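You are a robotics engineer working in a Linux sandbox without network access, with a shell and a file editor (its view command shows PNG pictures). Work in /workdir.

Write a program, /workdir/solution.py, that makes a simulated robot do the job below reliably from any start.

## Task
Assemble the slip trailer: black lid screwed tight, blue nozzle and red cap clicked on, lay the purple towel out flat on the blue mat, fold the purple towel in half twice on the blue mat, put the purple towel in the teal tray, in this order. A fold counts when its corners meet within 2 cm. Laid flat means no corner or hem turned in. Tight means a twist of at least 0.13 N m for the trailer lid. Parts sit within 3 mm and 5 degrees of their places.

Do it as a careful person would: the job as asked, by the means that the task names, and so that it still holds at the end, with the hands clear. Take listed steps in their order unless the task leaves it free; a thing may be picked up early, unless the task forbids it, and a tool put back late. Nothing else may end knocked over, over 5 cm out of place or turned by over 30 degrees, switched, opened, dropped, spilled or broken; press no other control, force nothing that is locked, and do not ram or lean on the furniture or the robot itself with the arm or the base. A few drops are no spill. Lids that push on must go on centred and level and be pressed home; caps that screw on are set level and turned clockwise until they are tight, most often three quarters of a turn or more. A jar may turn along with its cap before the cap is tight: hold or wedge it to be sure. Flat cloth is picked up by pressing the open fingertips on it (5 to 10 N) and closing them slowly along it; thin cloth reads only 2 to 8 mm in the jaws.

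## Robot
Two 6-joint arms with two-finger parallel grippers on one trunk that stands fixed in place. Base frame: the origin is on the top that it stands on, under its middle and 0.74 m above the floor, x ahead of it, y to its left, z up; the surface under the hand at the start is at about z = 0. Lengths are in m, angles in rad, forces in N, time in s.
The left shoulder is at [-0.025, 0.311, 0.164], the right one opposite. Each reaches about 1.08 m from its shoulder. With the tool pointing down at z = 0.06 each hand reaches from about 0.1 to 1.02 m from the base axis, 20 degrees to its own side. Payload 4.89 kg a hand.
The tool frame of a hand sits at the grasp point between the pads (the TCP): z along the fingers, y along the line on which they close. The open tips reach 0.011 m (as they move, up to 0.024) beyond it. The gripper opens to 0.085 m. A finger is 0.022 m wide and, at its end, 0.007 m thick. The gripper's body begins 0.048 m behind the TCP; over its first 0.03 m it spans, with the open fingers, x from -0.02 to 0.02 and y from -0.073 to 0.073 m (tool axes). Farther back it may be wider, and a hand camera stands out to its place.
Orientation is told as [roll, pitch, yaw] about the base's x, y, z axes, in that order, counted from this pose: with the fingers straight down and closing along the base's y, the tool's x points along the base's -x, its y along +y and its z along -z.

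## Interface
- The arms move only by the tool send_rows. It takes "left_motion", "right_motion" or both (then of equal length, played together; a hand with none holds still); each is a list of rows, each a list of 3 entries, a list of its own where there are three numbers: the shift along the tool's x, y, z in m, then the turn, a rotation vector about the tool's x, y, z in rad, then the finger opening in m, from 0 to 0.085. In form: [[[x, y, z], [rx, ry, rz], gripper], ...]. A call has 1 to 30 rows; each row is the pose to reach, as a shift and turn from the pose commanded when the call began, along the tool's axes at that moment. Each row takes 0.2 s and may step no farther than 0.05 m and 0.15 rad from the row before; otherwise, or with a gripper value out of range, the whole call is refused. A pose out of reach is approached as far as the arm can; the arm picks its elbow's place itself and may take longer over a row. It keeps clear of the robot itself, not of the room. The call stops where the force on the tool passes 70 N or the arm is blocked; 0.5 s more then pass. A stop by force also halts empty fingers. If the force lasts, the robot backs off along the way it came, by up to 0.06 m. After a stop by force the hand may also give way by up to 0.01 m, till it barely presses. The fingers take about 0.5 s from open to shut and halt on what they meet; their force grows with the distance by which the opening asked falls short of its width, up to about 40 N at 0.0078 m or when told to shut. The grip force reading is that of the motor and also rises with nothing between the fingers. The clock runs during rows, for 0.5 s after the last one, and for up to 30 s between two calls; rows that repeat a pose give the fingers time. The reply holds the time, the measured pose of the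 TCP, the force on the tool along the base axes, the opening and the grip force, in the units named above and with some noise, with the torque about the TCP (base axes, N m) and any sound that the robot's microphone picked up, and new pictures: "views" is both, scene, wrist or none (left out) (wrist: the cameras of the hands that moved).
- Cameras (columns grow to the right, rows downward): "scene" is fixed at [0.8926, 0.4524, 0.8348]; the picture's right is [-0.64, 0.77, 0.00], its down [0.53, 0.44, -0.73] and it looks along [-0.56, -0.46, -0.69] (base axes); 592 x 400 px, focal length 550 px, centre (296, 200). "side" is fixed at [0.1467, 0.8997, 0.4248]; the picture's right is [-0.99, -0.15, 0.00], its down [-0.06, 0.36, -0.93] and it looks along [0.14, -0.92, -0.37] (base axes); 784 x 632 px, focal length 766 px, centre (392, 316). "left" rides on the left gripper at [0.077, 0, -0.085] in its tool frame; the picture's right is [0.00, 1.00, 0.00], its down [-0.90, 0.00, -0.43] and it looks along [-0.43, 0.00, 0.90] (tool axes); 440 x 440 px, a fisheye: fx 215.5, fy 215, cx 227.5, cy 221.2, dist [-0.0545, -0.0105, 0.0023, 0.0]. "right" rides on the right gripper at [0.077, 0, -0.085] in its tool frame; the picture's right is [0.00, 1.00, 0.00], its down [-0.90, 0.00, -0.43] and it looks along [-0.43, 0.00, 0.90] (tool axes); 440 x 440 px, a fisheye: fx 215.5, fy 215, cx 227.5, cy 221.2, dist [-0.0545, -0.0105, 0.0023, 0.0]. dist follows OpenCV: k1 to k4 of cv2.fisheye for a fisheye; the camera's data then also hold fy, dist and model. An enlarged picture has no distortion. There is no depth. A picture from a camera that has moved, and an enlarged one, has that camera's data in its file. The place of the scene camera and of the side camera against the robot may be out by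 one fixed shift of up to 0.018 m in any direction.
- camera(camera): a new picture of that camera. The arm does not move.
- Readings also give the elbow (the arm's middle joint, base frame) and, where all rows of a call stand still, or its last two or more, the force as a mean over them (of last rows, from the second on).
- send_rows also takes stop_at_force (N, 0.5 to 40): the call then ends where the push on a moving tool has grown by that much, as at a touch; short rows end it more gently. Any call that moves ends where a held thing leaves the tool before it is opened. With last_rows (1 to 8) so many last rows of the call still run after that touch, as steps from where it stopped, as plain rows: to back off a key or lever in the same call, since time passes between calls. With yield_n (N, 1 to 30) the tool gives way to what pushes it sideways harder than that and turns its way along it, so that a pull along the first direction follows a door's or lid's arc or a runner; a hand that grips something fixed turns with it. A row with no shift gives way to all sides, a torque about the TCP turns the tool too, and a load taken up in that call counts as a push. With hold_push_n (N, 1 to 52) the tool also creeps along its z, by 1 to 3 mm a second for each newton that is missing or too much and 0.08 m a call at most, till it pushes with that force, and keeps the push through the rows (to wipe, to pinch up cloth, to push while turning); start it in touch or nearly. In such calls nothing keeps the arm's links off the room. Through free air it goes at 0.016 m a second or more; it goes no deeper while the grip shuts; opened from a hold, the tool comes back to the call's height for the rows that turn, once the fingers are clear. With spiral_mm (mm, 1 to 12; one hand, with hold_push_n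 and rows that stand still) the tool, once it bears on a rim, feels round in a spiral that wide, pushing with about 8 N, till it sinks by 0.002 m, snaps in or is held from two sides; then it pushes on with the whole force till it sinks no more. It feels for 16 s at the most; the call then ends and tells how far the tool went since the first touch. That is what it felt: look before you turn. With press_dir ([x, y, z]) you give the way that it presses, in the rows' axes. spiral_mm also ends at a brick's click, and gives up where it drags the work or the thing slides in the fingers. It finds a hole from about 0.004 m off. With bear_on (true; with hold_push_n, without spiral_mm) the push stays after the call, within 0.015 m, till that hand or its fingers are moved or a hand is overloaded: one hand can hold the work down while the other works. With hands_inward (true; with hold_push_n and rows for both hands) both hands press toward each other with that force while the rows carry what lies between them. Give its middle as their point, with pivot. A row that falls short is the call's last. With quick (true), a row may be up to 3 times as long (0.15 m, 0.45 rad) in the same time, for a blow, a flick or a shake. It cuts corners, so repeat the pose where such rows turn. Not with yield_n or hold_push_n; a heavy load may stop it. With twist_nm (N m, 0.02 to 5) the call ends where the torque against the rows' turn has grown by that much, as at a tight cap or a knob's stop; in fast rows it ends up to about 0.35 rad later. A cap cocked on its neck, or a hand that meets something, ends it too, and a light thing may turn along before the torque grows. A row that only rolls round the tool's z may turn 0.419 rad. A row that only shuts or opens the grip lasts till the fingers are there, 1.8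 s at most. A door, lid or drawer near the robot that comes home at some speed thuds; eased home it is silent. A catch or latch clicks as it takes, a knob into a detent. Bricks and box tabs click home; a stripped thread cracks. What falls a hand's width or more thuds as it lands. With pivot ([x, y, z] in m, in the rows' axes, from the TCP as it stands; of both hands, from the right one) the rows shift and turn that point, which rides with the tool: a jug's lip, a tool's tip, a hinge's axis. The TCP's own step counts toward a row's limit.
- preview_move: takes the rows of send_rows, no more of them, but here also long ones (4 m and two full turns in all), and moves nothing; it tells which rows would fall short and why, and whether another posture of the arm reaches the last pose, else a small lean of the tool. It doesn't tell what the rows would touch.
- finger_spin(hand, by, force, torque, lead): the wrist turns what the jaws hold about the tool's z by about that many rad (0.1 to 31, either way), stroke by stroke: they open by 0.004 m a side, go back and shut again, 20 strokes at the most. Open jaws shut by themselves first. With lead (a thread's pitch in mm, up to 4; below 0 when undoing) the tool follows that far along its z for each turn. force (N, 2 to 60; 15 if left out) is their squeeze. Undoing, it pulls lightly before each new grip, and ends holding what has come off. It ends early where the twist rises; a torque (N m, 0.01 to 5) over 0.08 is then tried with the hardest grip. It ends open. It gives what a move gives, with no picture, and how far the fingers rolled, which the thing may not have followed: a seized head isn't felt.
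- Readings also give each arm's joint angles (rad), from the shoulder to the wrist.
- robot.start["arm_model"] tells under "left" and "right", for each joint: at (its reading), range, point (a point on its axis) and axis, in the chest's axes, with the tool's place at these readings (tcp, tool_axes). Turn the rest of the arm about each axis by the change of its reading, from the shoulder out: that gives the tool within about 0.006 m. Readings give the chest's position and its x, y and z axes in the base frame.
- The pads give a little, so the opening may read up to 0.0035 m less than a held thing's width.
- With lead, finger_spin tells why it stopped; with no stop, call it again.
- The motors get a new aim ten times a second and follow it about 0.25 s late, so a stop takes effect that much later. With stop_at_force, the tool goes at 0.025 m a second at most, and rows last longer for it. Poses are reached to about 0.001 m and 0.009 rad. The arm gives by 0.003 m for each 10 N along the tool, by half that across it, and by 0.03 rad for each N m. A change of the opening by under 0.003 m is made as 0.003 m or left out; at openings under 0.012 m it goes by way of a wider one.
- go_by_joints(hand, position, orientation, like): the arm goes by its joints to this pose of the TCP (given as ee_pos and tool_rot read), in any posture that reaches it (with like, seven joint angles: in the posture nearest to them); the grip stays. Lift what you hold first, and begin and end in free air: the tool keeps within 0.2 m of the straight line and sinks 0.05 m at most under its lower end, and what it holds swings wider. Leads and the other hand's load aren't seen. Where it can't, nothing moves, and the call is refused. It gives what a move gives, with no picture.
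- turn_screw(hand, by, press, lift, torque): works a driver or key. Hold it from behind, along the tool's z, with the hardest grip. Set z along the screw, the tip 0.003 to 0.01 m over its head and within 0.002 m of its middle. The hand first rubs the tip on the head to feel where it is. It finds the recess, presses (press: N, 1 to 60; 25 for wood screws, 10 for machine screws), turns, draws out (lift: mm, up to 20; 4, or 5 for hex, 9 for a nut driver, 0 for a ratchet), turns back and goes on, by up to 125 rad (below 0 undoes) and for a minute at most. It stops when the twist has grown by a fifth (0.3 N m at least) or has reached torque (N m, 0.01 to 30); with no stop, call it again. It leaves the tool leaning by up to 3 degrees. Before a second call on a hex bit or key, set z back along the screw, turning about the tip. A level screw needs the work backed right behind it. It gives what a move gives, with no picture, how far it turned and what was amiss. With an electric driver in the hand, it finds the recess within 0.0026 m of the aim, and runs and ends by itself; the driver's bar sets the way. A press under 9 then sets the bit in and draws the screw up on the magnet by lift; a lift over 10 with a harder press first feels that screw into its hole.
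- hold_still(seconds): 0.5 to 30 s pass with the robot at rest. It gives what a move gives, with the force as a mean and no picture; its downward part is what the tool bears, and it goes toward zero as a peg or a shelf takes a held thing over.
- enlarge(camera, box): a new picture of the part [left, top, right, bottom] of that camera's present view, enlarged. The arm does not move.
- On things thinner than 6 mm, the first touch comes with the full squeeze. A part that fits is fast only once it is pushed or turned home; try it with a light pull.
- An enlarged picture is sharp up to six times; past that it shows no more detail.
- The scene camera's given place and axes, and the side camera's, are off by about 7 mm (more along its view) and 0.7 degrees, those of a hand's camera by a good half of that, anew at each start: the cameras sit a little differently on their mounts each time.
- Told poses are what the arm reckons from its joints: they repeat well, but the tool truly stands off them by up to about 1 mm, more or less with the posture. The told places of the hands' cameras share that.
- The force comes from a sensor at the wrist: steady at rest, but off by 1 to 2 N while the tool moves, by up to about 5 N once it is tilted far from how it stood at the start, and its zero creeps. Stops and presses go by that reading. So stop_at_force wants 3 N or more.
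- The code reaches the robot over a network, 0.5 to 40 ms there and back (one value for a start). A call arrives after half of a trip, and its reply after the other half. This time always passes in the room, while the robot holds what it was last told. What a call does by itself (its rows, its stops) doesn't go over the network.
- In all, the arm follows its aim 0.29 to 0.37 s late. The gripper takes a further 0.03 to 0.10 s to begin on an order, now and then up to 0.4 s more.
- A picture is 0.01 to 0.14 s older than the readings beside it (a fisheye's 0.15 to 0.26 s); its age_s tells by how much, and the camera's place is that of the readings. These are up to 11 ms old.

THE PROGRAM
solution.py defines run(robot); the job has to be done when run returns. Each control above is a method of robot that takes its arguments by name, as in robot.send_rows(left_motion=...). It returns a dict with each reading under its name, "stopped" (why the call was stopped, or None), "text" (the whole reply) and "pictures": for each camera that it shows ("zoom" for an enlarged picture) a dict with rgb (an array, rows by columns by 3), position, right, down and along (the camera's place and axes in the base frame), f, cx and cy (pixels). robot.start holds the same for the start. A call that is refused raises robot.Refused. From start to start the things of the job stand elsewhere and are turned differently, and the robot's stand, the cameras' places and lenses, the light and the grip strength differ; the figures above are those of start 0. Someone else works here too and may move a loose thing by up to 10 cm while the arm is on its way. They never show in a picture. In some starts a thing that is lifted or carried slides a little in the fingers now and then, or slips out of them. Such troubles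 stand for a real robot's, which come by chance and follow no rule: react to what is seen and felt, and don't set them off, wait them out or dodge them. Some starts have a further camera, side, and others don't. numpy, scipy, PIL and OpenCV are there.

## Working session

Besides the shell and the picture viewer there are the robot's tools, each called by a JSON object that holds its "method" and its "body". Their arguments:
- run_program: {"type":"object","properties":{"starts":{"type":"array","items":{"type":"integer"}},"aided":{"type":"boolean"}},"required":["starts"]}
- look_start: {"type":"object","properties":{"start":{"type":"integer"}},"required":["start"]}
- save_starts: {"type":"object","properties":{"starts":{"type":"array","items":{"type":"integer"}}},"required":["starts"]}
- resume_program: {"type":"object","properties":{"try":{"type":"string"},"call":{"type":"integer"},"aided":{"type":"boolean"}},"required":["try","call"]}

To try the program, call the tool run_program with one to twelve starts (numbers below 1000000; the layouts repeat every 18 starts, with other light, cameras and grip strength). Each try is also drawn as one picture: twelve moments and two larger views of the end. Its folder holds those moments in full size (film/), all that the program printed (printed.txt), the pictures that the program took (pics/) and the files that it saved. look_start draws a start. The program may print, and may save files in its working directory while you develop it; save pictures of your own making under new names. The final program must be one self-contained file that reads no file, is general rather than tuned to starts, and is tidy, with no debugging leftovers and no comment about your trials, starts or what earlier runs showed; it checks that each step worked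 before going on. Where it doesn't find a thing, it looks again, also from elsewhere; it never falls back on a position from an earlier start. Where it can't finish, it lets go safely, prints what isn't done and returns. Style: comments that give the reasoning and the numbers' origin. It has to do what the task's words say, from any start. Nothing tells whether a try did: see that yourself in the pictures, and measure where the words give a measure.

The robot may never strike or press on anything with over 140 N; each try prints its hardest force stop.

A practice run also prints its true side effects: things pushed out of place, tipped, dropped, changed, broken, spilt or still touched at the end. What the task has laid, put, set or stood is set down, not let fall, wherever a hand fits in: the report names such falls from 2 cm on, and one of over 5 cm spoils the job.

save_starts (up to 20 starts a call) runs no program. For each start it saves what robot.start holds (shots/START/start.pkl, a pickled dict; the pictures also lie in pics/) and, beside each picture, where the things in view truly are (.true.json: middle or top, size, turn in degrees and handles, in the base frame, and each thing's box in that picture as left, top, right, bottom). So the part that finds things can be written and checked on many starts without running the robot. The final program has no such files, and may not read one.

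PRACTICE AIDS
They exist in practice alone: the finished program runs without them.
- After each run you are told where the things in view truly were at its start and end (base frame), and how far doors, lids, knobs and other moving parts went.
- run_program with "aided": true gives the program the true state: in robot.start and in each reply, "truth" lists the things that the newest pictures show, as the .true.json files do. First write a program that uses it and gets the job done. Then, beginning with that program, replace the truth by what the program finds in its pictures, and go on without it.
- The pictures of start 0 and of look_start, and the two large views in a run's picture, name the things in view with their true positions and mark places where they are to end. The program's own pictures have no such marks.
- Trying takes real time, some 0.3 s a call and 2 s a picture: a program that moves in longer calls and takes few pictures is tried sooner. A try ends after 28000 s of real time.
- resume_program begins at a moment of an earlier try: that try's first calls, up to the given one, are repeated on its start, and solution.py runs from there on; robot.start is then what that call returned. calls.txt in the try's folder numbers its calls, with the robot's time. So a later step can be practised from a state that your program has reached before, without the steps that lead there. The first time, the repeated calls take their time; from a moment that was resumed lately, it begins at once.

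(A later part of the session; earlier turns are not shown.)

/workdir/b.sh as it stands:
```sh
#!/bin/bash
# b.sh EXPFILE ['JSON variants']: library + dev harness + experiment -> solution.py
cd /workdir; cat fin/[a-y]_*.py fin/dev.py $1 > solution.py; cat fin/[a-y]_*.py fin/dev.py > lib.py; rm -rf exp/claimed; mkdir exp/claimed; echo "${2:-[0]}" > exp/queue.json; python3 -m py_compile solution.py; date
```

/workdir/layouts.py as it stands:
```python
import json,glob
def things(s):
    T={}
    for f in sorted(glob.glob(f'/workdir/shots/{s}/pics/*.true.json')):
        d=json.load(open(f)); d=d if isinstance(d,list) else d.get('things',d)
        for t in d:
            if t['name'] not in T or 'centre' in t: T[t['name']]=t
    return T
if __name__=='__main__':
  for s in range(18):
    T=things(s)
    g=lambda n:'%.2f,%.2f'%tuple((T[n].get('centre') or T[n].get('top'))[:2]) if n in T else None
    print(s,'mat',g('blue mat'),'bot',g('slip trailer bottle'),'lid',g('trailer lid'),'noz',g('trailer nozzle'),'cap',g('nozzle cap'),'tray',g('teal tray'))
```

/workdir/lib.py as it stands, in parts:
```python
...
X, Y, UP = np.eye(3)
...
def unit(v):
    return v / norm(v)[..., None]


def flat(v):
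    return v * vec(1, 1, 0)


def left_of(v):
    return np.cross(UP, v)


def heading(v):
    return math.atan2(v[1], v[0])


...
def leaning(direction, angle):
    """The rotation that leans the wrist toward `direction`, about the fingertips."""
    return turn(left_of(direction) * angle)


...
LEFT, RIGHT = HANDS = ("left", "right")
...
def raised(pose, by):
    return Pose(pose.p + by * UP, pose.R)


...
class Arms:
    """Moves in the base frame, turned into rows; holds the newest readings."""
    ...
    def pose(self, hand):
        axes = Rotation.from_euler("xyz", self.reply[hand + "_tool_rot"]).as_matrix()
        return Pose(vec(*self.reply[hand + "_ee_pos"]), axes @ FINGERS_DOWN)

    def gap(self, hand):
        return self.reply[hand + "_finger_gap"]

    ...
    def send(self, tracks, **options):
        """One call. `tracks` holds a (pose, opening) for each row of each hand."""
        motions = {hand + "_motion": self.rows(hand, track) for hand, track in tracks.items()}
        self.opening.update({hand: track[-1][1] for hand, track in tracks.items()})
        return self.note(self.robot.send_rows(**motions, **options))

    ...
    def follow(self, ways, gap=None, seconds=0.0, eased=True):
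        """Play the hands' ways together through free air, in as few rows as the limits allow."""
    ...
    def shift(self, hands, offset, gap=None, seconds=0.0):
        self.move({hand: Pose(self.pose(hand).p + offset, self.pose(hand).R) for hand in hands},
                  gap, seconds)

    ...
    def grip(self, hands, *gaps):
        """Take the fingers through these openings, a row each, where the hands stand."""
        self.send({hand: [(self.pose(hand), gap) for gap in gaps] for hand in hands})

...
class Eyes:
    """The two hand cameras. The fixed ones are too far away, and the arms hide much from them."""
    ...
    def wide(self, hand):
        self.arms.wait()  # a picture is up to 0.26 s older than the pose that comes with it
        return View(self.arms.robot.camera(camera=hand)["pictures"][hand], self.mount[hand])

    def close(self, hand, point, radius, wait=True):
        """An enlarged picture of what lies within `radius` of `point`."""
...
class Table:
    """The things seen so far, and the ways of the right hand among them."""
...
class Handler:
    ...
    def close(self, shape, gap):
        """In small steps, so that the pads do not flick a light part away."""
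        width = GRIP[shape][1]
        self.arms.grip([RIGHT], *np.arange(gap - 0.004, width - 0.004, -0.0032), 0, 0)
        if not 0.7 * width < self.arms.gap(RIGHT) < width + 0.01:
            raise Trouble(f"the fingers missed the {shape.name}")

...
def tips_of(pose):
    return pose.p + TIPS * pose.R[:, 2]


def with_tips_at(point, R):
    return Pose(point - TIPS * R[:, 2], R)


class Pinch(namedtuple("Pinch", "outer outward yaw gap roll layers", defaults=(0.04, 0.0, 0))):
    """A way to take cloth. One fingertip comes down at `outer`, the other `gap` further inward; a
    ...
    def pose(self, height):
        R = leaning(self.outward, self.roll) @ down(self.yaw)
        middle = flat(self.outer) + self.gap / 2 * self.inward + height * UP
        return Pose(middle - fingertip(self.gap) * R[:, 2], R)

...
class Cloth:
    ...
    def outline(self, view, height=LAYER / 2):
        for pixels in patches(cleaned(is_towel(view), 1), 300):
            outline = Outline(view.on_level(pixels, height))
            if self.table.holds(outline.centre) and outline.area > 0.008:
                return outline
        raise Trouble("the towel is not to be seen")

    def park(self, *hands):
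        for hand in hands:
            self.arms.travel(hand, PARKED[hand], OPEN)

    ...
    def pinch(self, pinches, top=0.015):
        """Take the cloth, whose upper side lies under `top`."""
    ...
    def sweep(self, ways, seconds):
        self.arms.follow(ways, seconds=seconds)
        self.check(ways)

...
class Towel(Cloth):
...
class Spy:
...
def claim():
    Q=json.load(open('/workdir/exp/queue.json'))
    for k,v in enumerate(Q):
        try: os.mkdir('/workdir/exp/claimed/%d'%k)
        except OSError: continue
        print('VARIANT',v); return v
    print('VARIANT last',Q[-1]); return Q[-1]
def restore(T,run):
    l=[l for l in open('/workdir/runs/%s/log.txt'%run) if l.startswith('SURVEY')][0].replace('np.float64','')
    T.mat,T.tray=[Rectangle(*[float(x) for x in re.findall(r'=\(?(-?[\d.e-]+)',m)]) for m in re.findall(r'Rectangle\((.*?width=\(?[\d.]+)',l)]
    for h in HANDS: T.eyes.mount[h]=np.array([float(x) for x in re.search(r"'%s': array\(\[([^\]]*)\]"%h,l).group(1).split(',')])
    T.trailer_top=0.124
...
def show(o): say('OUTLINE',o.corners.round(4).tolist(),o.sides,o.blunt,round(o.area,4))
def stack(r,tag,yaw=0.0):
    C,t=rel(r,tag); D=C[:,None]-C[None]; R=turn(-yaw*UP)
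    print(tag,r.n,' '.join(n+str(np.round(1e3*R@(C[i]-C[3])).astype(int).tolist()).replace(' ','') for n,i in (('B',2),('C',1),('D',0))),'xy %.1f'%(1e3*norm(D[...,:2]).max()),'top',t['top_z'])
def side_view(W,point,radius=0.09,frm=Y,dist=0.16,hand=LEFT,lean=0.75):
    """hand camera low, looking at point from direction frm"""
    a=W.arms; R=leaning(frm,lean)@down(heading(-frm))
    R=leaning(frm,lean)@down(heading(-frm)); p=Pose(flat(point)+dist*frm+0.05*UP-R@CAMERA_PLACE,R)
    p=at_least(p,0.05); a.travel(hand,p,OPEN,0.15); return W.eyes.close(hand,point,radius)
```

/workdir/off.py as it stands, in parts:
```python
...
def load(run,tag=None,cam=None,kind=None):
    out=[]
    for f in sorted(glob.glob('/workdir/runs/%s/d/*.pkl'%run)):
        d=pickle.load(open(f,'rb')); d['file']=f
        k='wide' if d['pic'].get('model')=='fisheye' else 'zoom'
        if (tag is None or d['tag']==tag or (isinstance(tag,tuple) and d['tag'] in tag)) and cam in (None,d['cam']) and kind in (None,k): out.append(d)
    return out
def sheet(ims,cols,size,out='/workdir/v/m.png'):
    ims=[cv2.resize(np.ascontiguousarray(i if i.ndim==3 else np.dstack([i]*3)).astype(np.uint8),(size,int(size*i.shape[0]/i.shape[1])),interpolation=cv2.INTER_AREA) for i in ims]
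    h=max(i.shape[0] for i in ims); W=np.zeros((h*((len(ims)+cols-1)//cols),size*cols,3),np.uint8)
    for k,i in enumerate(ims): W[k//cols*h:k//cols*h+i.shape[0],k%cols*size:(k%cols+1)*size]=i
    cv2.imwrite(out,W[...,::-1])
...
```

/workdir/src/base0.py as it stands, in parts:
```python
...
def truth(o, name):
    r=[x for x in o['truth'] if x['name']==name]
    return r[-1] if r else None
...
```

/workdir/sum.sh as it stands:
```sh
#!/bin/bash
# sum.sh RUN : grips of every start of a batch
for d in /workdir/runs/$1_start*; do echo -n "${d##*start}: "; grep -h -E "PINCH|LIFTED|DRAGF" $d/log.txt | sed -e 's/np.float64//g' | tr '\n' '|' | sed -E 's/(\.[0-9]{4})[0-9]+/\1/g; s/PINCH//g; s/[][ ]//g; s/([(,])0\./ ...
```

```bash
cd /workdir
cat > exp/f6.py <<'E'
V={}
def run(robot):
    r=Spy(robot); a=Arms(r); e=Eyes(a); T=Table(a,e); W=Towel(T); V.update(claim()); restore(T,V['run'])
    o=W.outline(e.wide(LEFT),0.009); show(o); stack(r,'F1')
    crease,corner,far,_=o.corners; ahead,hem=unit(far-corner),unit(crease-corner); across=-left_of(ahead)
    W.pinch({hand:Pinch(corner+inset*hem-V.get('out',6)*1e-3*ahead,-ahead,heading(side*across),V.get('g',.056),V.get('r0',.12),2) for hand,inset,side in ((LEFT,V.get('in',22)*1e-3,1),(RIGHT,0.172,-1))},top=0.026)
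    def look(tag):
        t=tips_of(a.pose(LEFT)); e.close(LEFT,t+0.02*Y-0.02*ahead-0.01*UP,0.08); C=np.array(r.truth['purple towel']['own_corners']); print(tag,'C',np.round(1e3*(C[1]-t)),'D',np.round(1e3*(C[0]-t)),'A',np.round(1e3*(C[3]-t)),a.gap(LEFT),a.gap(RIGHT)); return C
    C=look('pinch'); A=flat(C[3])
    def turning(start,s):
        foot=flat(tips_of(start)); span=(A-foot)@ahead+V['tip']*1e-3
        return with_tips_at(foot+ahead*span*(1-math.cos(math.pi*s))/2+UP*(0.006+(V['z']*1e-3-0.006)*s+V.get('rise',.42)*span*math.sin(math.pi*s)),leaning(ahead,(V['roll']+V.get('r0',.12))*s**V.get('re',1))@start.R)
    W.sweep({h:functools.partial(turning,a.pose(h)) for h in HANDS},6); look('held')
    a.send({h:[(raised(a.pose(h),0.006),V.get('open',.03))]*2 for h in HANDS}); look('open')
    S={h:a.pose(h) for h in HANDS}; back=max(0,V['roll']-0.7)
    a.follow({h:(lambda s,p=p:with_tips_at(tips_of(p)+s*(0.07*ahead+0.03*UP),leaning(ahead,-back*0.6*s)@p.R)) for h,p in S.items()},seconds=2)
    a.shift(HANDS,0.1*UP); W.park(RIGHT); side_view(W,(corner+3*far)/4+0.015*UP); stack(r,'F2')
E
./b.sh exp/f6.py '[{"run":"050_start2","tip":-43,"z":38,"roll":1.2},{"run":"050_start2","tip":-52,"z":62,"roll":1.05,"rise":0.3},{"run":"050_start2","tip":-43,"z":38,"roll":1.2,"rise":0.25}]'
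```

```text
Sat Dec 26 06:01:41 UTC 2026
```

{"method": "resume_program", "body": {"try": "050_start2", "call": 97, "aided": true}}

```text
start 2: the program ran to its end; ended at 235 s after 26 calls; force stops 0; side effects: none; picture: runs/053_start2/film.png
truly, at the start (base frame, m): slip trailer bottle middle [0.579, -0.176, 0.042], turned -90.0 degrees; trailer lid middle [0.358, -0.207, 0.013], turned -66.0 degrees; trailer nozzle middle [0.222, -0.265, 0.007], turned 170.0 degrees; nozzle cap middle [0.487, -0.168, 0.008], turned 136.0 degrees; purple towel middle [0.3, 0.172, 0.021], its own corners [[0.219, 0.154, 0.003], [0.323, 0.248, 0.004], [0.432, 0.155, 0.003], [0.239, 0.074, 0.003]], 29% lying open; blue mat top [0.42, 0.125, 0.0], turned -90.0 degrees; teal tray top [0.451, -0.405, 0.004], turned -76.0 degrees; teal tray middle [0.451, -0.405, 0.02], turned 14.0 degrees
truly, at the end (base frame, m): slip trailer bottle middle [0.579, -0.176, 0.042], turned -90.0 degrees; trailer lid middle [0.358, -0.207, 0.013], turned -66.0 degrees; trailer nozzle middle [0.222, -0.265, 0.007], turned 170.0 degrees; nozzle cap middle [0.487, -0.168, 0.008], turned 136.0 degrees; purple towel middle [0.454, 0.056, 0.011], its own corners [[0.51, 0.145, 0.028], [0.526, 0.151, 0.013], [0.524, 0.152, 0.007], [0.511, 0.15, 0.003]], 28% lying open; blue mat top [0.42, 0.125, 0.0], turned -90.0 degrees; teal tray top [0.451, -0.405, 0.004], turned -76.0 degrees; teal tray middle [0.451, -0.405, 0.02], turned 14.0 degrees; folded orange t-shirt middle [0.35, 0.542, 0.01], turned -91.0 degrees; folded orange t-shirt middle [0.351, 0.55, 0.031], turned -89.0 degrees; shirt basket middle [0.65, 0.57, 0.03], turned -90.0 degrees; orange t-shirt middle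 [0.655, 0.575, 0.036], its own corners (two of the hem, then the upper outer ends) [[0.585, 0.573, 0.006], [0.647, 0.574, 0.006], [0.685, 0.479, 0.005], [0.598, 0.655, 0.009]], the middle of its top edge [0.74, 0.577, 0.007], 19% lying open
VARIANT {'run': '050_start2', 'tip': -43, 'z': 38, 'roll': 1.2}
F1 2 B[14,2,6] C[-261,0,16] D[-277,-6,0] xy 291.1 top 0.019
pinch C [-3. 14. 36.] D [-3. 10.  2.] A [219.  20.  -2.] 0.0084 0.0081
held C [32. 16. 12.] D [-1. 10.  3.] A [ 42.  18. -31.] 0.0071 0.0071
open C [39. 17.  2.] D [ 5.  5. 15.] A [ 42.  18. -37.] 0.0301 0.0304
F2 26 B[13,2,4] C[15,1,10] D[-1,-5,25] xy 17.1 top 0.035
```

{"method": "resume_program", "body": {"try": "050_start2", "call": 97, "aided": true}}

```text
start 2: the program ran to its end; ended at 234 s after 25 calls; force stops 0; side effects: none; picture: runs/054_start2/film.png
truly, at the start (base frame, m): slip trailer bottle middle [0.579, -0.176, 0.042], turned -90.0 degrees; trailer lid middle [0.358, -0.207, 0.013], turned -66.0 degrees; trailer nozzle middle [0.222, -0.265, 0.007], turned 170.0 degrees; nozzle cap middle [0.487, -0.168, 0.008], turned 136.0 degrees; purple towel middle [0.3, 0.172, 0.021], its own corners [[0.219, 0.154, 0.003], [0.323, 0.248, 0.004], [0.432, 0.155, 0.003], [0.239, 0.074, 0.003]], 29% lying open; blue mat top [0.42, 0.125, 0.0], turned -90.0 degrees; teal tray top [0.451, -0.405, 0.004], turned -76.0 degrees; teal tray middle [0.451, -0.405, 0.02], turned 14.0 degrees
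truly, at the end (base frame, m): slip trailer bottle middle [0.579, -0.176, 0.042], turned -90.0 degrees; trailer lid middle [0.358, -0.207, 0.013], turned -66.0 degrees; trailer nozzle middle [0.222, -0.265, 0.007], turned 170.0 degrees; nozzle cap middle [0.487, -0.168, 0.008], turned 136.0 degrees; purple towel middle [0.452, 0.056, 0.012], its own corners [[0.51, 0.142, 0.028], [0.526, 0.147, 0.012], [0.523, 0.154, 0.008], [0.51, 0.151, 0.003]], 28% lying open; blue mat top [0.42, 0.125, 0.0], turned -90.0 degrees; teal tray top [0.451, -0.405, 0.004], turned -76.0 degrees; teal tray middle [0.451, -0.405, 0.02], turned 14.0 degrees; folded orange t-shirt middle [0.35, 0.542, 0.01], turned -91.0 degrees; folded orange t-shirt middle [0.351, 0.55, 0.031], turned -89.0 degrees; shirt basket middle [0.65, 0.57, 0.03], turned -90.0 degrees; orange t-shirt middle [0.655, 0.575, 0.036], its own corners (two of the hem, then the upper outer ends) [[0.585, 0.573, 0.006], [0.647, 0.574, 0.006], [0.685, 0.479, 0.005], [0.598, 0.655, 0.009]], the middle of its top edge [0.74, 0.577, 0.007], 19% lying open
VARIANT {'run': '050_start2', 'tip': -52, 'z': 62, 'roll': 1.05, 'rise': 0.3}
F1 2 B[14,2,6] C[-261,0,16] D[-277,-6,0] xy 291.1 top 0.019
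pinch C [-3. 14. 36.] D [-3. 10.  2.] A [218.  21.  -2.] 0.0077 0.0081
held C [30. 15. 17.] D [-1. 10.  2.] A [ 51.  19. -55.] 0.0065 0.0077
open C [35. 16.  6.] D [-7.  3. 11.] A [ 51.  19. -61.] 0.0304 0.0304
F2 25 B[13,3,5] C[16,-4,9] D[0,-9,25] xy 17.7 top 0.038
```

{"method": "resume_program", "body": {"try": "050_start2", "call": 97, "aided": true}}

```text
start 2: the program ran to its end; ended at 235 s after 26 calls; force stops 0; side effects: none; picture: runs/055_start2/film.png
truly, at the start (base frame, m): slip trailer bottle middle [0.579, -0.176, 0.042], turned -90.0 degrees; trailer lid middle [0.358, -0.207, 0.013], turned -66.0 degrees; trailer nozzle middle [0.222, -0.265, 0.007], turned 170.0 degrees; nozzle cap middle [0.487, -0.168, 0.008], turned 136.0 degrees; purple towel middle [0.3, 0.172, 0.021], its own corners [[0.219, 0.154, 0.003], [0.323, 0.248, 0.004], [0.432, 0.155, 0.003], [0.239, 0.074, 0.003]], 29% lying open; blue mat top [0.42, 0.125, 0.0], turned -90.0 degrees; teal tray top [0.451, -0.405, 0.004], turned -76.0 degrees; teal tray middle [0.451, -0.405, 0.02], turned 14.0 degrees
truly, at the end (base frame, m): slip trailer bottle middle [0.579, -0.176, 0.042], turned -90.0 degrees; trailer lid middle [0.358, -0.207, 0.013], turned -66.0 degrees; trailer nozzle middle [0.222, -0.265, 0.007], turned 170.0 degrees; nozzle cap middle [0.487, -0.168, 0.008], turned 136.0 degrees; purple towel middle [0.452, 0.056, 0.011], its own corners [[0.507, 0.144, 0.027], [0.522, 0.15, 0.014], [0.525, 0.153, 0.008], [0.511, 0.15, 0.003]], 27% lying open; blue mat top [0.42, 0.125, 0.0], turned -90.0 degrees; teal tray top [0.451, -0.405, 0.004], turned -76.0 degrees; teal tray middle [0.451, -0.405, 0.02], turned 14.0 degrees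; folded orange t-shirt middle [0.35, 0.542, 0.01], turned -91.0 degrees; folded orange t-shirt middle [0.351, 0.55, 0.031], turned -89.0 degrees; shirt basket middle [0.65, 0.57, 0.03], turned -90.0 degrees; orange t-shirt middle [0.655, 0.575, 0.036], its own corners (two of the hem, then the upper outer ends) [[0.585, 0.573, 0.006], [0.647, 0.574, 0.006], [0.685, 0.479, 0.005], [0.598, 0.655, 0.009]], the middle of its top edge [0.74, 0.577, 0.007], 19% lying open
VARIANT {'run': '050_start2', 'tip': -43, 'z': 38, 'roll': 1.2, 'rise': 0.25}
F1 2 B[14,2,6] C[-261,0,16] D[-277,-6,0] xy 291.1 top 0.019
pinch C [-3. 15. 35.] D [-3. 11.  2.] A [219.  21.  -2.] 0.0077 0.0081
held C [32. 15. 12.] D [0. 9. 2.] A [ 42.  17. -31.] 0.0065 0.0077
open C [37. 15.  1.] D [ 3.  5. 14.] A [ 42.  17. -37.] 0.0304 0.0304
F2 26 B[14,3,5] C[11,0,11] D[-4,-6,24] xy 20.1 top 0.036
```

```bash
cd /workdir && python3 -c "
from off import *
L=sum([load(r+'_start2',kind='zoom') for r in ('053','054','055')],[]); sheet([255*(d['pic']['rgb']/255.)**0.7 for d in L],4,440)"
```

```text
(no output)
```

View /workdir/v/m.png

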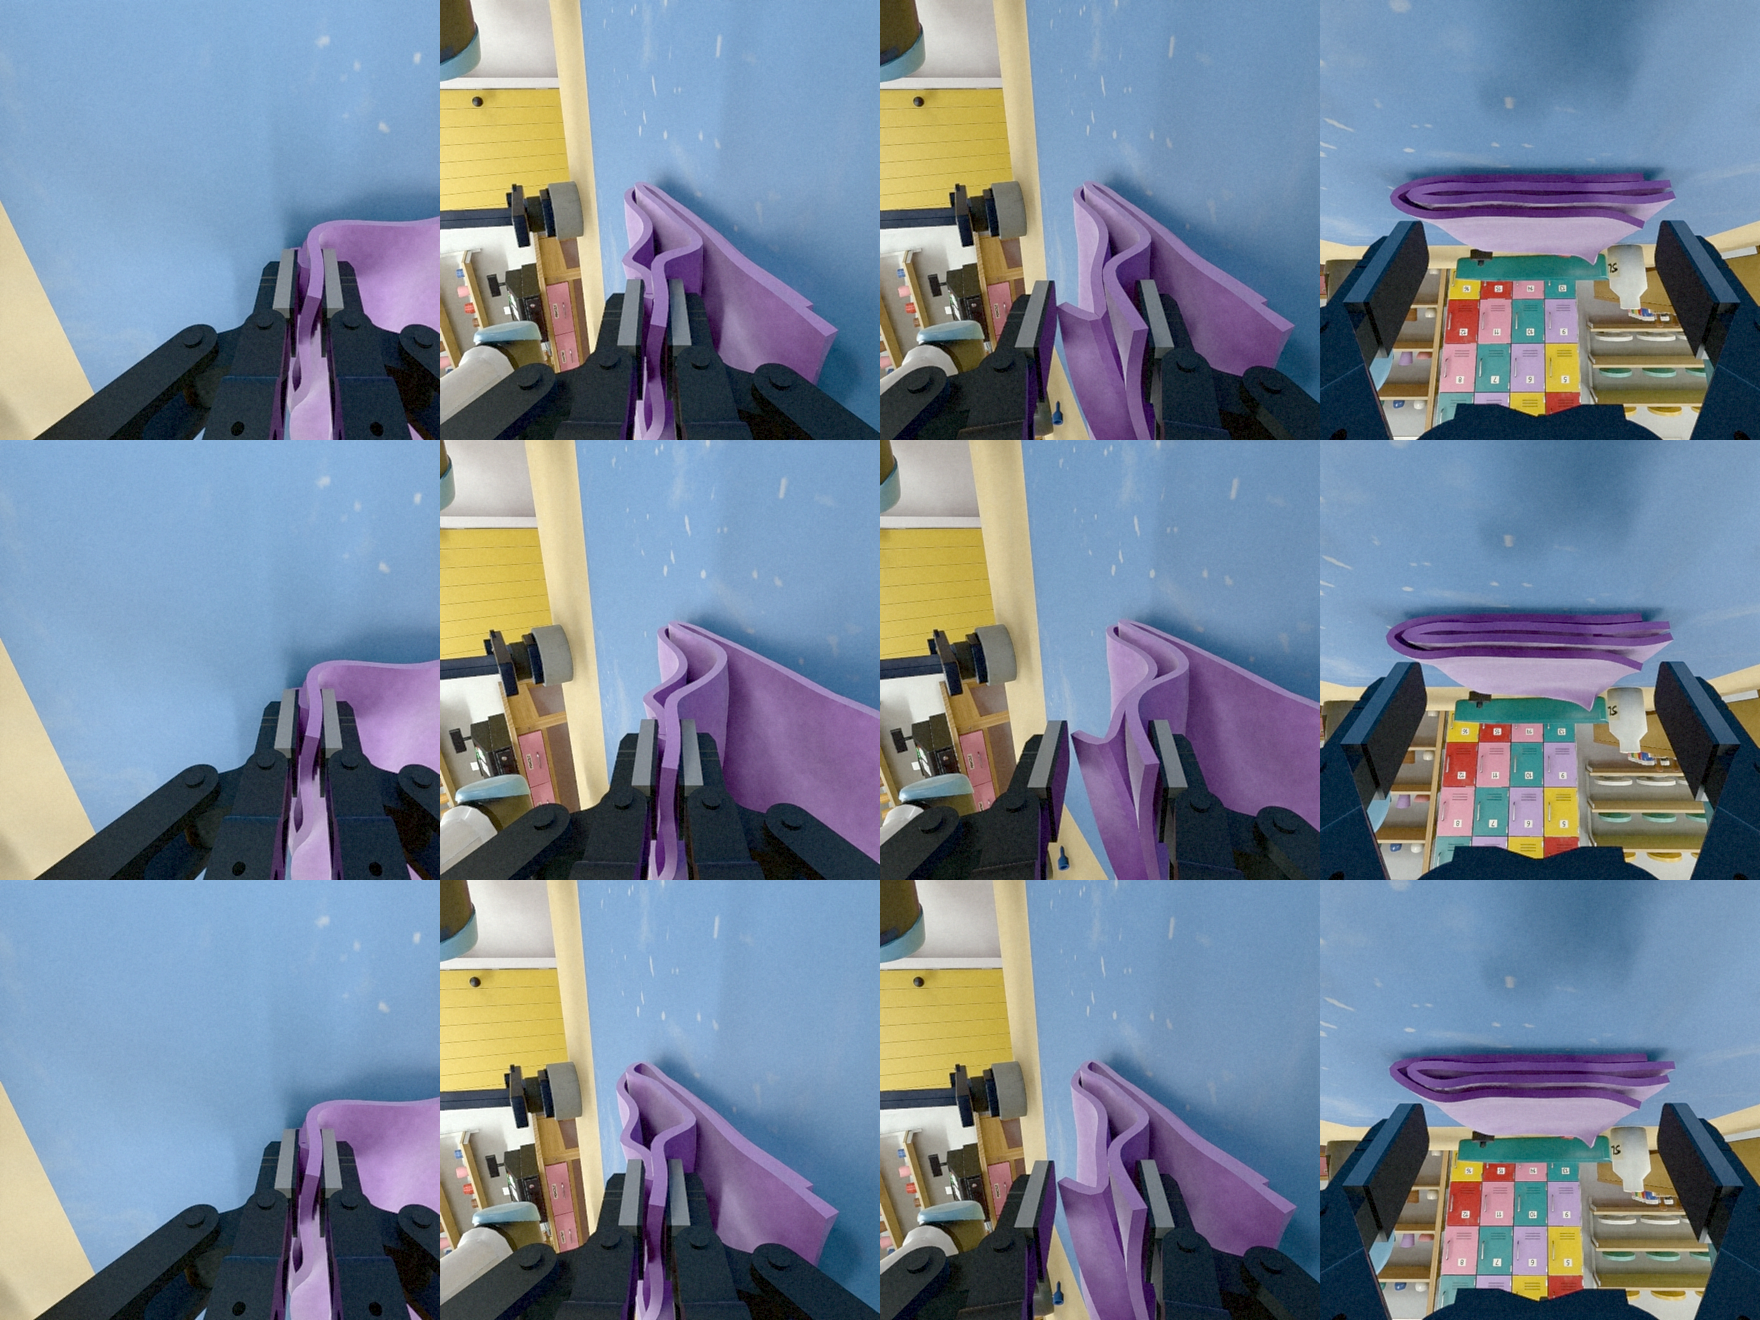

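```bash
cd /workdir && ./sum.sh 050 | cut -c1-330; ./sum.sh 048 | cut -c1-330; grep -h "^[0-9]* [lr] " runs/050_start9/log.txt | awk '$1>=109 && $1<=112' | cut -c1-200
```

```text
0: (.0057,6.5)|(.0067,5.0)|(.0097,18.6)|(.0065,5.7),(.0059,5.3)|(.0143,16.5),(.0119,5.6)|DRAGF2.40.48610.13420.0145|(.0197,14.9)|LIFTED0.01899.6|
10: (.0059,4.1)|(.0071,3.1)|(.0059,5.6)|(.0071,4.5),(.0071,.0)|
12: (.008,2.5)|
13: (.0071,2.9)|
2: (.0056,4.4)|(.0053,6.4)|(.0087,22.6)|(.0059,7.1),(.0065,5.3)|(.0115,3.1),(.0127,4.7)|DRAGF2.70.48090.12320.0156|(.0192,7.2)|LIFTED0.01834.4|
3: (.006,6.8)|(.0056,9.7)|(.0068,3.8)|(.0072,7.0),(.0056,5.5)|
7: (.0072,1.9)|
9: (.0065,3.8)|(.0067,6.4)|(.01,11.4)|(.0079,4.3),(.0072,6.4)|(.018,7.6),(.0168,4.7)|(.0221,3.2)|LIFTED0.02111.6|
0: {'left':0.0035}|{'right':0.0043}|{'right':0.0076}|{'left':0.0041,'right':0.0041}|{'left':0.0089,'right':0.0081}|{'right':0.0135}|LIFTED0.0132|
1: {'left':0.0041}|{'right':0.0041}|{'right':0.0088}|{'left':0.0044,'right':0.0044}|{'left':0.0095,'right':0.0124}|{'right':0.0083}|LIFTED0.0083|
10: {'left':0.004}|{'right':0.0037}|{'right':0.004}|{'left':0.0043,'right':0.0043}|{'left':0.0087,'right':0.0127}|{'right':0.0112}|LIFTED0.0105|
12: {'left':0.0102}|{'right':0.0045}|{'right':0.008}|{'left':0.0045,'right':0.0045}|{'left':0.0102,'right':0.009}|{'right':0.0093}|LIFTED0.0093|
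13: {'left':0.0039}|{'right':0.0039}|{'right':0.0087}|{'left':0.0044,'right':0.0044}|{'left':0.0092,'right':0.0099}|{'right':0.0136}|LIFTED0.0131|
2: {'left':0.0031}|{'right':0.004}|{'right':0.004}|{'left':0.004,'right':0.0043}|{'left':0.0081,'right':0.0087}|{'right':0.0127}|LIFTED0.0121|
3: {'left':0.004}|{'right':0.0044}|{'right':0.0044}|{'left':0.0048,'right':0.0044}|{'left':0.0085,'right':0.012}|{'right':0.0133}|LIFTED0.0123|
4: {'left':0.0042}|{'right':0.0046}|{'right':0.0053}|{'left':0.0046,'right':0.0046}|{'left':0.0087,'right':0.0087}|{'right':0.0137}|LIFTED0.0129|
7: {'left':0.0036}|{'right':0.0043}|{'right':0.0043}|{'left':0.0043,'right':0.0043}|{'left':0.0079,'right':0.0096}|{'right':0.0084}|LIFTED0.0076|
9: {'left':0.004}|{'right':0.0079}|{'right':0.0079}|{'left':0.0043,'right':0.0048}|{'left':0.0139,'right':0.01}|{'right':0.0079}|LIFTED0.0076|
109 r t 219.0 [0.2692, -0.0184, 0.0236] [-0.12, 0.003, 1.58] F [0.2, -0.5, 1.3] T [0.06, -0.02, 0.03] gap 0.0559 0.2 {'stop_at_force': 3.0}
110 l t 222.4 [0.2901, 0.1314, 0.0284] [0.127, -0.005, -1.56] F [-3.9, -0.6, 9.7] T [-0.05, -0.21, -0.01] gap 0.018 7.6 {'hold_push_n': 10}
110 r t 222.4 [0.2887, -0.0174, 0.0283] [-0.127, 0.0, 1.58] F [-0.8, 1.5, 9.5] T [0.15, -0.03, 0.04] gap 0.0168 4.7 {'hold_push_n': 10}
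111 l t 229.2 [0.492, 0.134, 0.0531] [-0.695, 0.004, -1.559] F [-1.5, -1.3, -1.6] T [0.16, 0.02, -0.08] gap 0.0161 0.5 
111 r t 229.2 [0.495, -0.0163, 0.0515] [0.7, 0.005, 1.579] F [-1.3, -0.3, 3.0] T [0.07, -0.41, 0.04] gap 0.0151 0.9 
112 l t 230.3 [0.4919, 0.1339, 0.0593] [-0.693, 0.004, -1.559] F [-1.5, -1.0, -2.2] T [0.1, 0.08, -0.08] gap 0.0451 0.1 
112 r t 230.3 [0.4952, -0.0164, 0.0575] [0.7, 0.005, 1.579] F [-0.9, -0.5, 2.3] T [0.07, -0.31, -0.01] gap 0.0451 0.1 
```

```bash
cd /workdir && python3 - <<'E'
s=open('exp/f6.py').read()
s=s.replace("    C=look('pinch')","    if 'relax' in V: a.shift(HANDS,0.01*UP,seconds=0.6); a.grip(HANDS,*[V['relax']*1e-3]*2)\n    C=look('pinch')")
open('exp/f6.py','w').write(s)
E
./b.sh exp/f6.py '[{"run":"050_start2","tip":-38,"z":34,"roll":1.2,"relax":15},{"run":"050_start2","tip":-40,"z":38,"roll":1.0,"r0":0.3,"g":0.045},{"run":"050_start2","tip":-43,"z":38,"roll":1.0,"r0":0.4,"g":0.062}]'
```

```text
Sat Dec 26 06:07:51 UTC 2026
```

{"method": "resume_program", "body": {"try": "050_start2", "call": 97, "aided": true}}

```text
start 2: the program ran to its end; ended at 242 s after 28 calls; force stops 0; side effects: none; picture: runs/056_start2/film.png
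truly, at the start (base frame, m): slip trailer bottle middle [0.579, -0.176, 0.042], turned -90.0 degrees; trailer lid middle [0.358, -0.207, 0.013], turned -66.0 degrees; trailer nozzle middle [0.222, -0.265, 0.007], turned 170.0 degrees; nozzle cap middle [0.487, -0.168, 0.008], turned 136.0 degrees; purple towel middle [0.3, 0.172, 0.021], its own corners [[0.219, 0.154, 0.003], [0.323, 0.248, 0.004], [0.432, 0.155, 0.003], [0.239, 0.074, 0.003]], 29% lying open; blue mat top [0.42, 0.125, 0.0], turned -90.0 degrees; teal tray top [0.451, -0.405, 0.004], turned -76.0 degrees; teal tray middle [0.451, -0.405, 0.02], turned 14.0 degrees
truly, at the end (base frame, m): slip trailer bottle middle [0.579, -0.176, 0.042], turned -90.0 degrees; trailer lid middle [0.358, -0.207, 0.013], turned -66.0 degrees; trailer nozzle middle [0.222, -0.265, 0.007], turned 170.0 degrees; nozzle cap middle [0.487, -0.168, 0.008], turned 136.0 degrees; purple towel middle [0.454, 0.056, 0.011], its own corners [[0.507, 0.144, 0.028], [0.525, 0.15, 0.013], [0.524, 0.153, 0.008], [0.511, 0.15, 0.003]], 27% lying open; blue mat top [0.42, 0.125, 0.0], turned -90.0 degrees; teal tray top [0.451, -0.405, 0.004], turned -76.0 degrees; teal tray middle [0.451, -0.405, 0.02], turned 14.0 degrees; folded orange t-shirt middle [0.35, 0.542, 0.01], turned -91.0 degrees; folded orange t-shirt middle [0.351, 0.55, 0.031], turned -89.0 degrees; shirt basket middle [0.65, 0.57, 0.03], turned -90.0 degrees; orange t-shirt middle [0.655, 0.575, 0.036], its own corners (two of the hem, then the upper outer ends) [[0.585, 0.573, 0.006], [0.647, 0.574, 0.006], [0.685, 0.479, 0.005], [0.598, 0.655, 0.009]], the middle of its top edge [0.74, 0.577, 0.007], 19% lying open
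VARIANT {'run': '050_start2', 'tip': -38, 'z': 34, 'roll': 1.2, 'relax': 15}
F1 2 B[14,2,6] C[-261,0,16] D[-277,-6,0] xy 291.1 top 0.019
pinch C [ 1. 15. 37.] D [-4. 10.  1.] A [219.  20.  -8.] 0.0149 0.0152
held C [30. 18.  7.] D [-10.  10.   6.] A [ 38.  18. -31.] 0.0149 0.0152
open C [38. 16.  2.] D [-2.  3. 12.] A [ 38.  18. -37.] 0.0295 0.0304
F2 28 B[13,3,5] C[14,0,10] D[-4,-6,25] xy 19.2 top 0.036
```

{"method": "resume_program", "body": {"try": "050_start2", "call": 97, "aided": true}}

```text
start 2: the program ran to its end; ended at 234 s after 26 calls; force stops 0; side effects: none; picture: runs/057_start2/film.png
truly, at the start (base frame, m): slip trailer bottle middle [0.579, -0.176, 0.042], turned -90.0 degrees; trailer lid middle [0.358, -0.207, 0.013], turned -66.0 degrees; trailer nozzle middle [0.222, -0.265, 0.007], turned 170.0 degrees; nozzle cap middle [0.487, -0.168, 0.008], turned 136.0 degrees; purple towel middle [0.3, 0.172, 0.021], its own corners [[0.219, 0.154, 0.003], [0.323, 0.248, 0.004], [0.432, 0.155, 0.003], [0.239, 0.074, 0.003]], 29% lying open; blue mat top [0.42, 0.125, 0.0], turned -90.0 degrees; teal tray top [0.451, -0.405, 0.004], turned -76.0 degrees; teal tray middle [0.451, -0.405, 0.02], turned 14.0 degrees
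truly, at the end (base frame, m): slip trailer bottle middle [0.579, -0.176, 0.042], turned -90.0 degrees; trailer lid middle [0.358, -0.207, 0.013], turned -66.0 degrees; trailer nozzle middle [0.222, -0.265, 0.007], turned 170.0 degrees; nozzle cap middle [0.487, -0.168, 0.008], turned 136.0 degrees; purple towel middle [0.454, 0.055, 0.012], its own corners [[0.497, 0.14, 0.023], [0.523, 0.151, 0.014], [0.532, 0.15, 0.008], [0.518, 0.147, 0.003]], 28% lying open; blue mat top [0.42, 0.125, 0.0], turned -90.0 degrees; teal tray top [0.451, -0.405, 0.004], turned -76.0 degrees; teal tray middle [0.451, -0.405, 0.02], turned 14.0 degrees; folded orange t-shirt middle [0.35, 0.542, 0.01], turned -91.0 degrees; folded orange t-shirt middle [0.351, 0.55, 0.031], turned -89.0 degrees; shirt basket middle [0.65, 0.57, 0.03], turned -90.0 degrees; orange t-shirt middle [0.655, 0.575, 0.036], its own corners (two of the hem, then the upper outer ends) [[0.585, 0.573, 0.006], [0.647, 0.574, 0.006], [0.685, 0.479, 0.005], [0.598, 0.655, 0.009]], the middle of its top edge [0.74, 0.577, 0.007], 19% lying open
VARIANT {'run': '050_start2', 'tip': -40, 'z': 38, 'roll': 1.0, 'r0': 0.3, 'g': 0.045}
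F1 2 B[14,2,6] C[-261,0,16] D[-277,-6,0] xy 291.1 top 0.019
pinch C [-5. 17. 16.] D [-3. 12. -3.] A [236.  18.  -4.] 0.004 0.0068
held C [14. 17. 11.] D [-8.  9.  5.] A [ 40.  15. -30.] 0.0025 0.0028
open C [21. 18.  3.] D [8. 5. 5.] A [ 39.  15. -37.] 0.0304 0.0301
F2 26 B[14,3,5] C[5,4,11] D[-21,-7,20] xy 36.4 top 0.034
```

{"method": "resume_program", "body": {"try": "050_start2", "call": 97, "aided": true}}

```text
start 2: the program ran to its end; ended at 235 s after 26 calls; force stops 0; side effects: none; picture: runs/058_start2/film.png
truly, at the start (base frame, m): slip trailer bottle middle [0.579, -0.176, 0.042], turned -90.0 degrees; trailer lid middle [0.358, -0.207, 0.013], turned -66.0 degrees; trailer nozzle middle [0.222, -0.265, 0.007], turned 170.0 degrees; nozzle cap middle [0.487, -0.168, 0.008], turned 136.0 degrees; purple towel middle [0.3, 0.172, 0.021], its own corners [[0.219, 0.154, 0.003], [0.323, 0.248, 0.004], [0.432, 0.155, 0.003], [0.239, 0.074, 0.003]], 29% lying open; blue mat top [0.42, 0.125, 0.0], turned -90.0 degrees; teal tray top [0.451, -0.405, 0.004], turned -76.0 degrees; teal tray middle [0.451, -0.405, 0.02], turned 14.0 degrees
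truly, at the end (base frame, m): slip trailer bottle middle [0.579, -0.176, 0.042], turned -90.0 degrees; trailer lid middle [0.358, -0.207, 0.013], turned -66.0 degrees; trailer nozzle middle [0.222, -0.265, 0.007], turned 170.0 degrees; nozzle cap middle [0.487, -0.168, 0.008], turned 136.0 degrees; purple towel middle [0.463, 0.051, 0.013], its own corners [[0.382, 0.064, 0.02], [0.54, 0.148, 0.012], [0.543, 0.146, 0.007], [0.53, 0.144, 0.003]], 27% lying open; blue mat top [0.42, 0.125, 0.0], turned -90.0 degrees; teal tray top [0.451, -0.405, 0.004], turned -76.0 degrees; teal tray middle [0.451, -0.405, 0.02], turned 14.0 degrees; folded orange t-shirt middle [0.35, 0.542, 0.01], turned -91.0 degrees; folded orange t-shirt middle [0.351, 0.55, 0.031], turned -89.0 degrees; shirt basket middle [0.65, 0.57, 0.03], turned -90.0 degrees; orange t-shirt middle [0.655, 0.575, 0.036], its own corners (two of the hem, then the upper outer ends) [[0.585, 0.573, 0.006], [0.647, 0.574, 0.006], [0.685, 0.479, 0.005], [0.598, 0.655, 0.009]], the middle of its top edge [0.74, 0.577, 0.007], 19% lying open
VARIANT {'run': '050_start2', 'tip': -43, 'z': 38, 'roll': 1.0, 'r0': 0.4, 'g': 0.062}
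F1 2 B[14,2,6] C[-261,0,16] D[-277,-6,0] xy 291.1 top 0.019
pinch C [-8. 15. 19.] D [-9.  4. -8.] A [231.  14.  -8.] 0.0043 0.0081
held C [19. 14. 13.] D [-104.  -70.  -18.] A [ 44.  11. -35.] 0.0037 0.0059
open C [36. 11.  9.] D [-104.  -69.  -24.] A [ 44.  11. -41.] 0.0295 0.0301
F2 26 B[13,2,4] C[10,4,9] D[-148,-80,17] xy 180.7 top 0.047
```

```bash
cd /workdir && python3 -c "
from off import *
L=sum([load(r+'_start2',kind='zoom') for r in ('056','057','058')],[]); sheet([255*(d['pic']['rgb'][110:400,90:380]/255.)**0.7 for d in L],4,360)"
```

```text
(no output)
```

View /workdir/v/m.png

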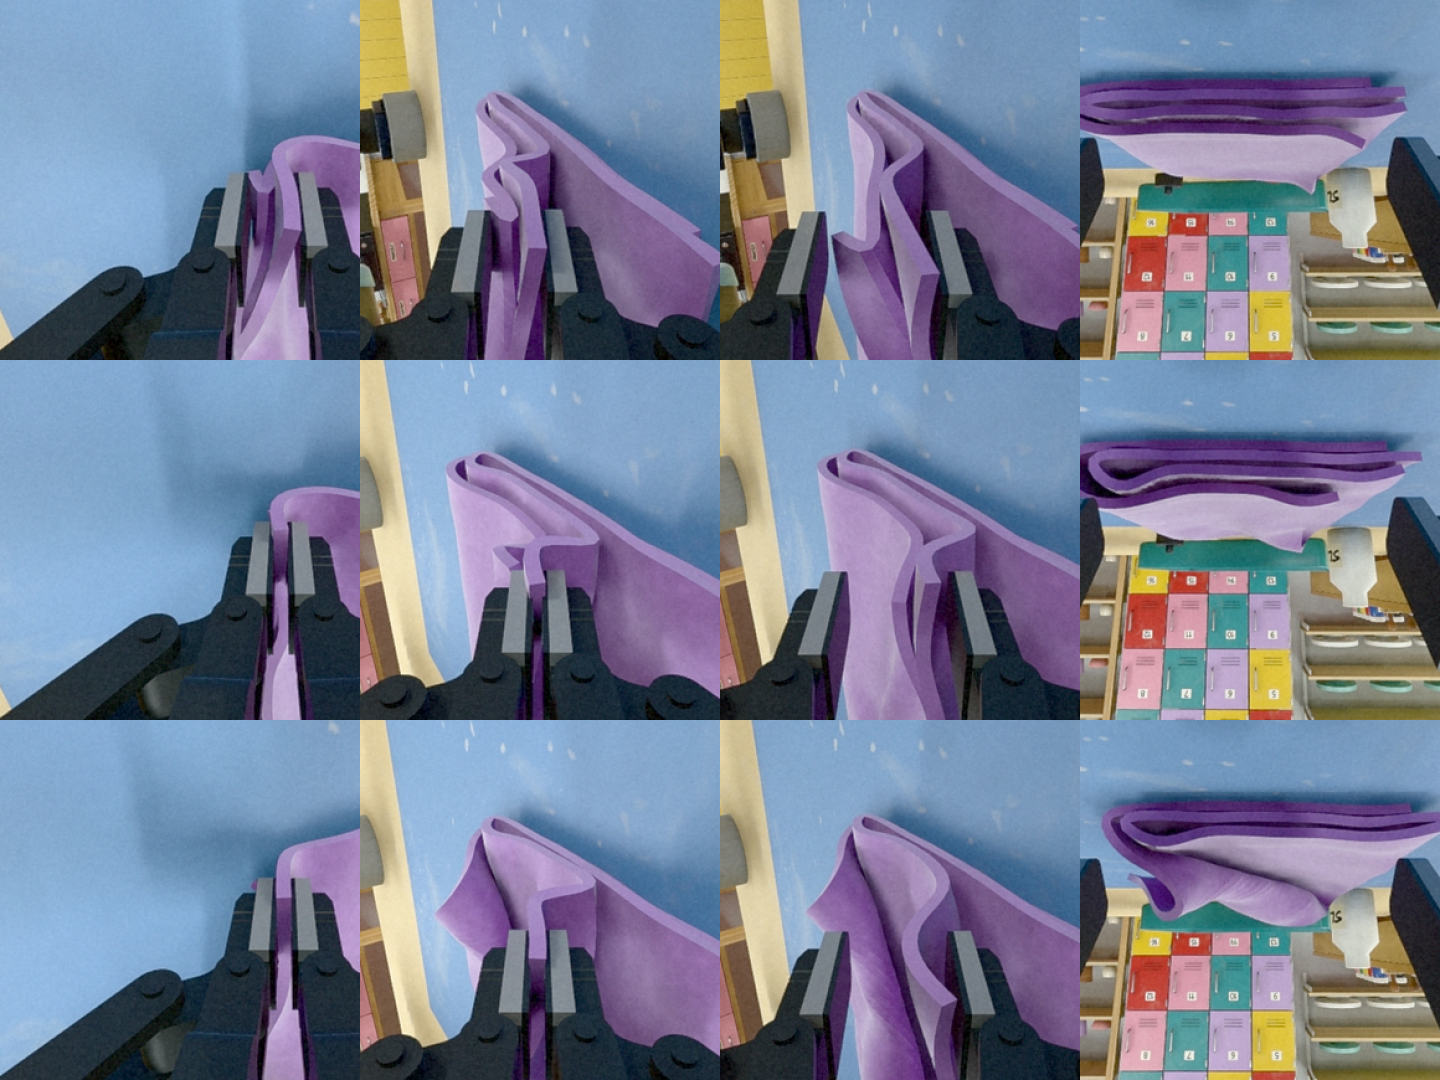

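```bash
cd /workdir
python3 -c "
from off import *
ims=[]
for r in ('050_start0','050_start2','050_start9'):
    L=load(r,kind='zoom',tag=('f2','tray')); print([(d['file'][-7:-4],d['tag']) for d in L]); ims+=[d['pic']['rgb'] for d in L]
sheet(ims,4,400)"
```

```text
[('121', 'f2'), ('125', 'f2'), ('166', 'tray'), ('167', 'tray')]
[('122', 'f2'), ('126', 'f2'), ('167', 'tray'), ('168', 'tray')]
[('124', 'f2'), ('128', 'f2'), ('150', 'tray'), ('151', 'tray')]
```

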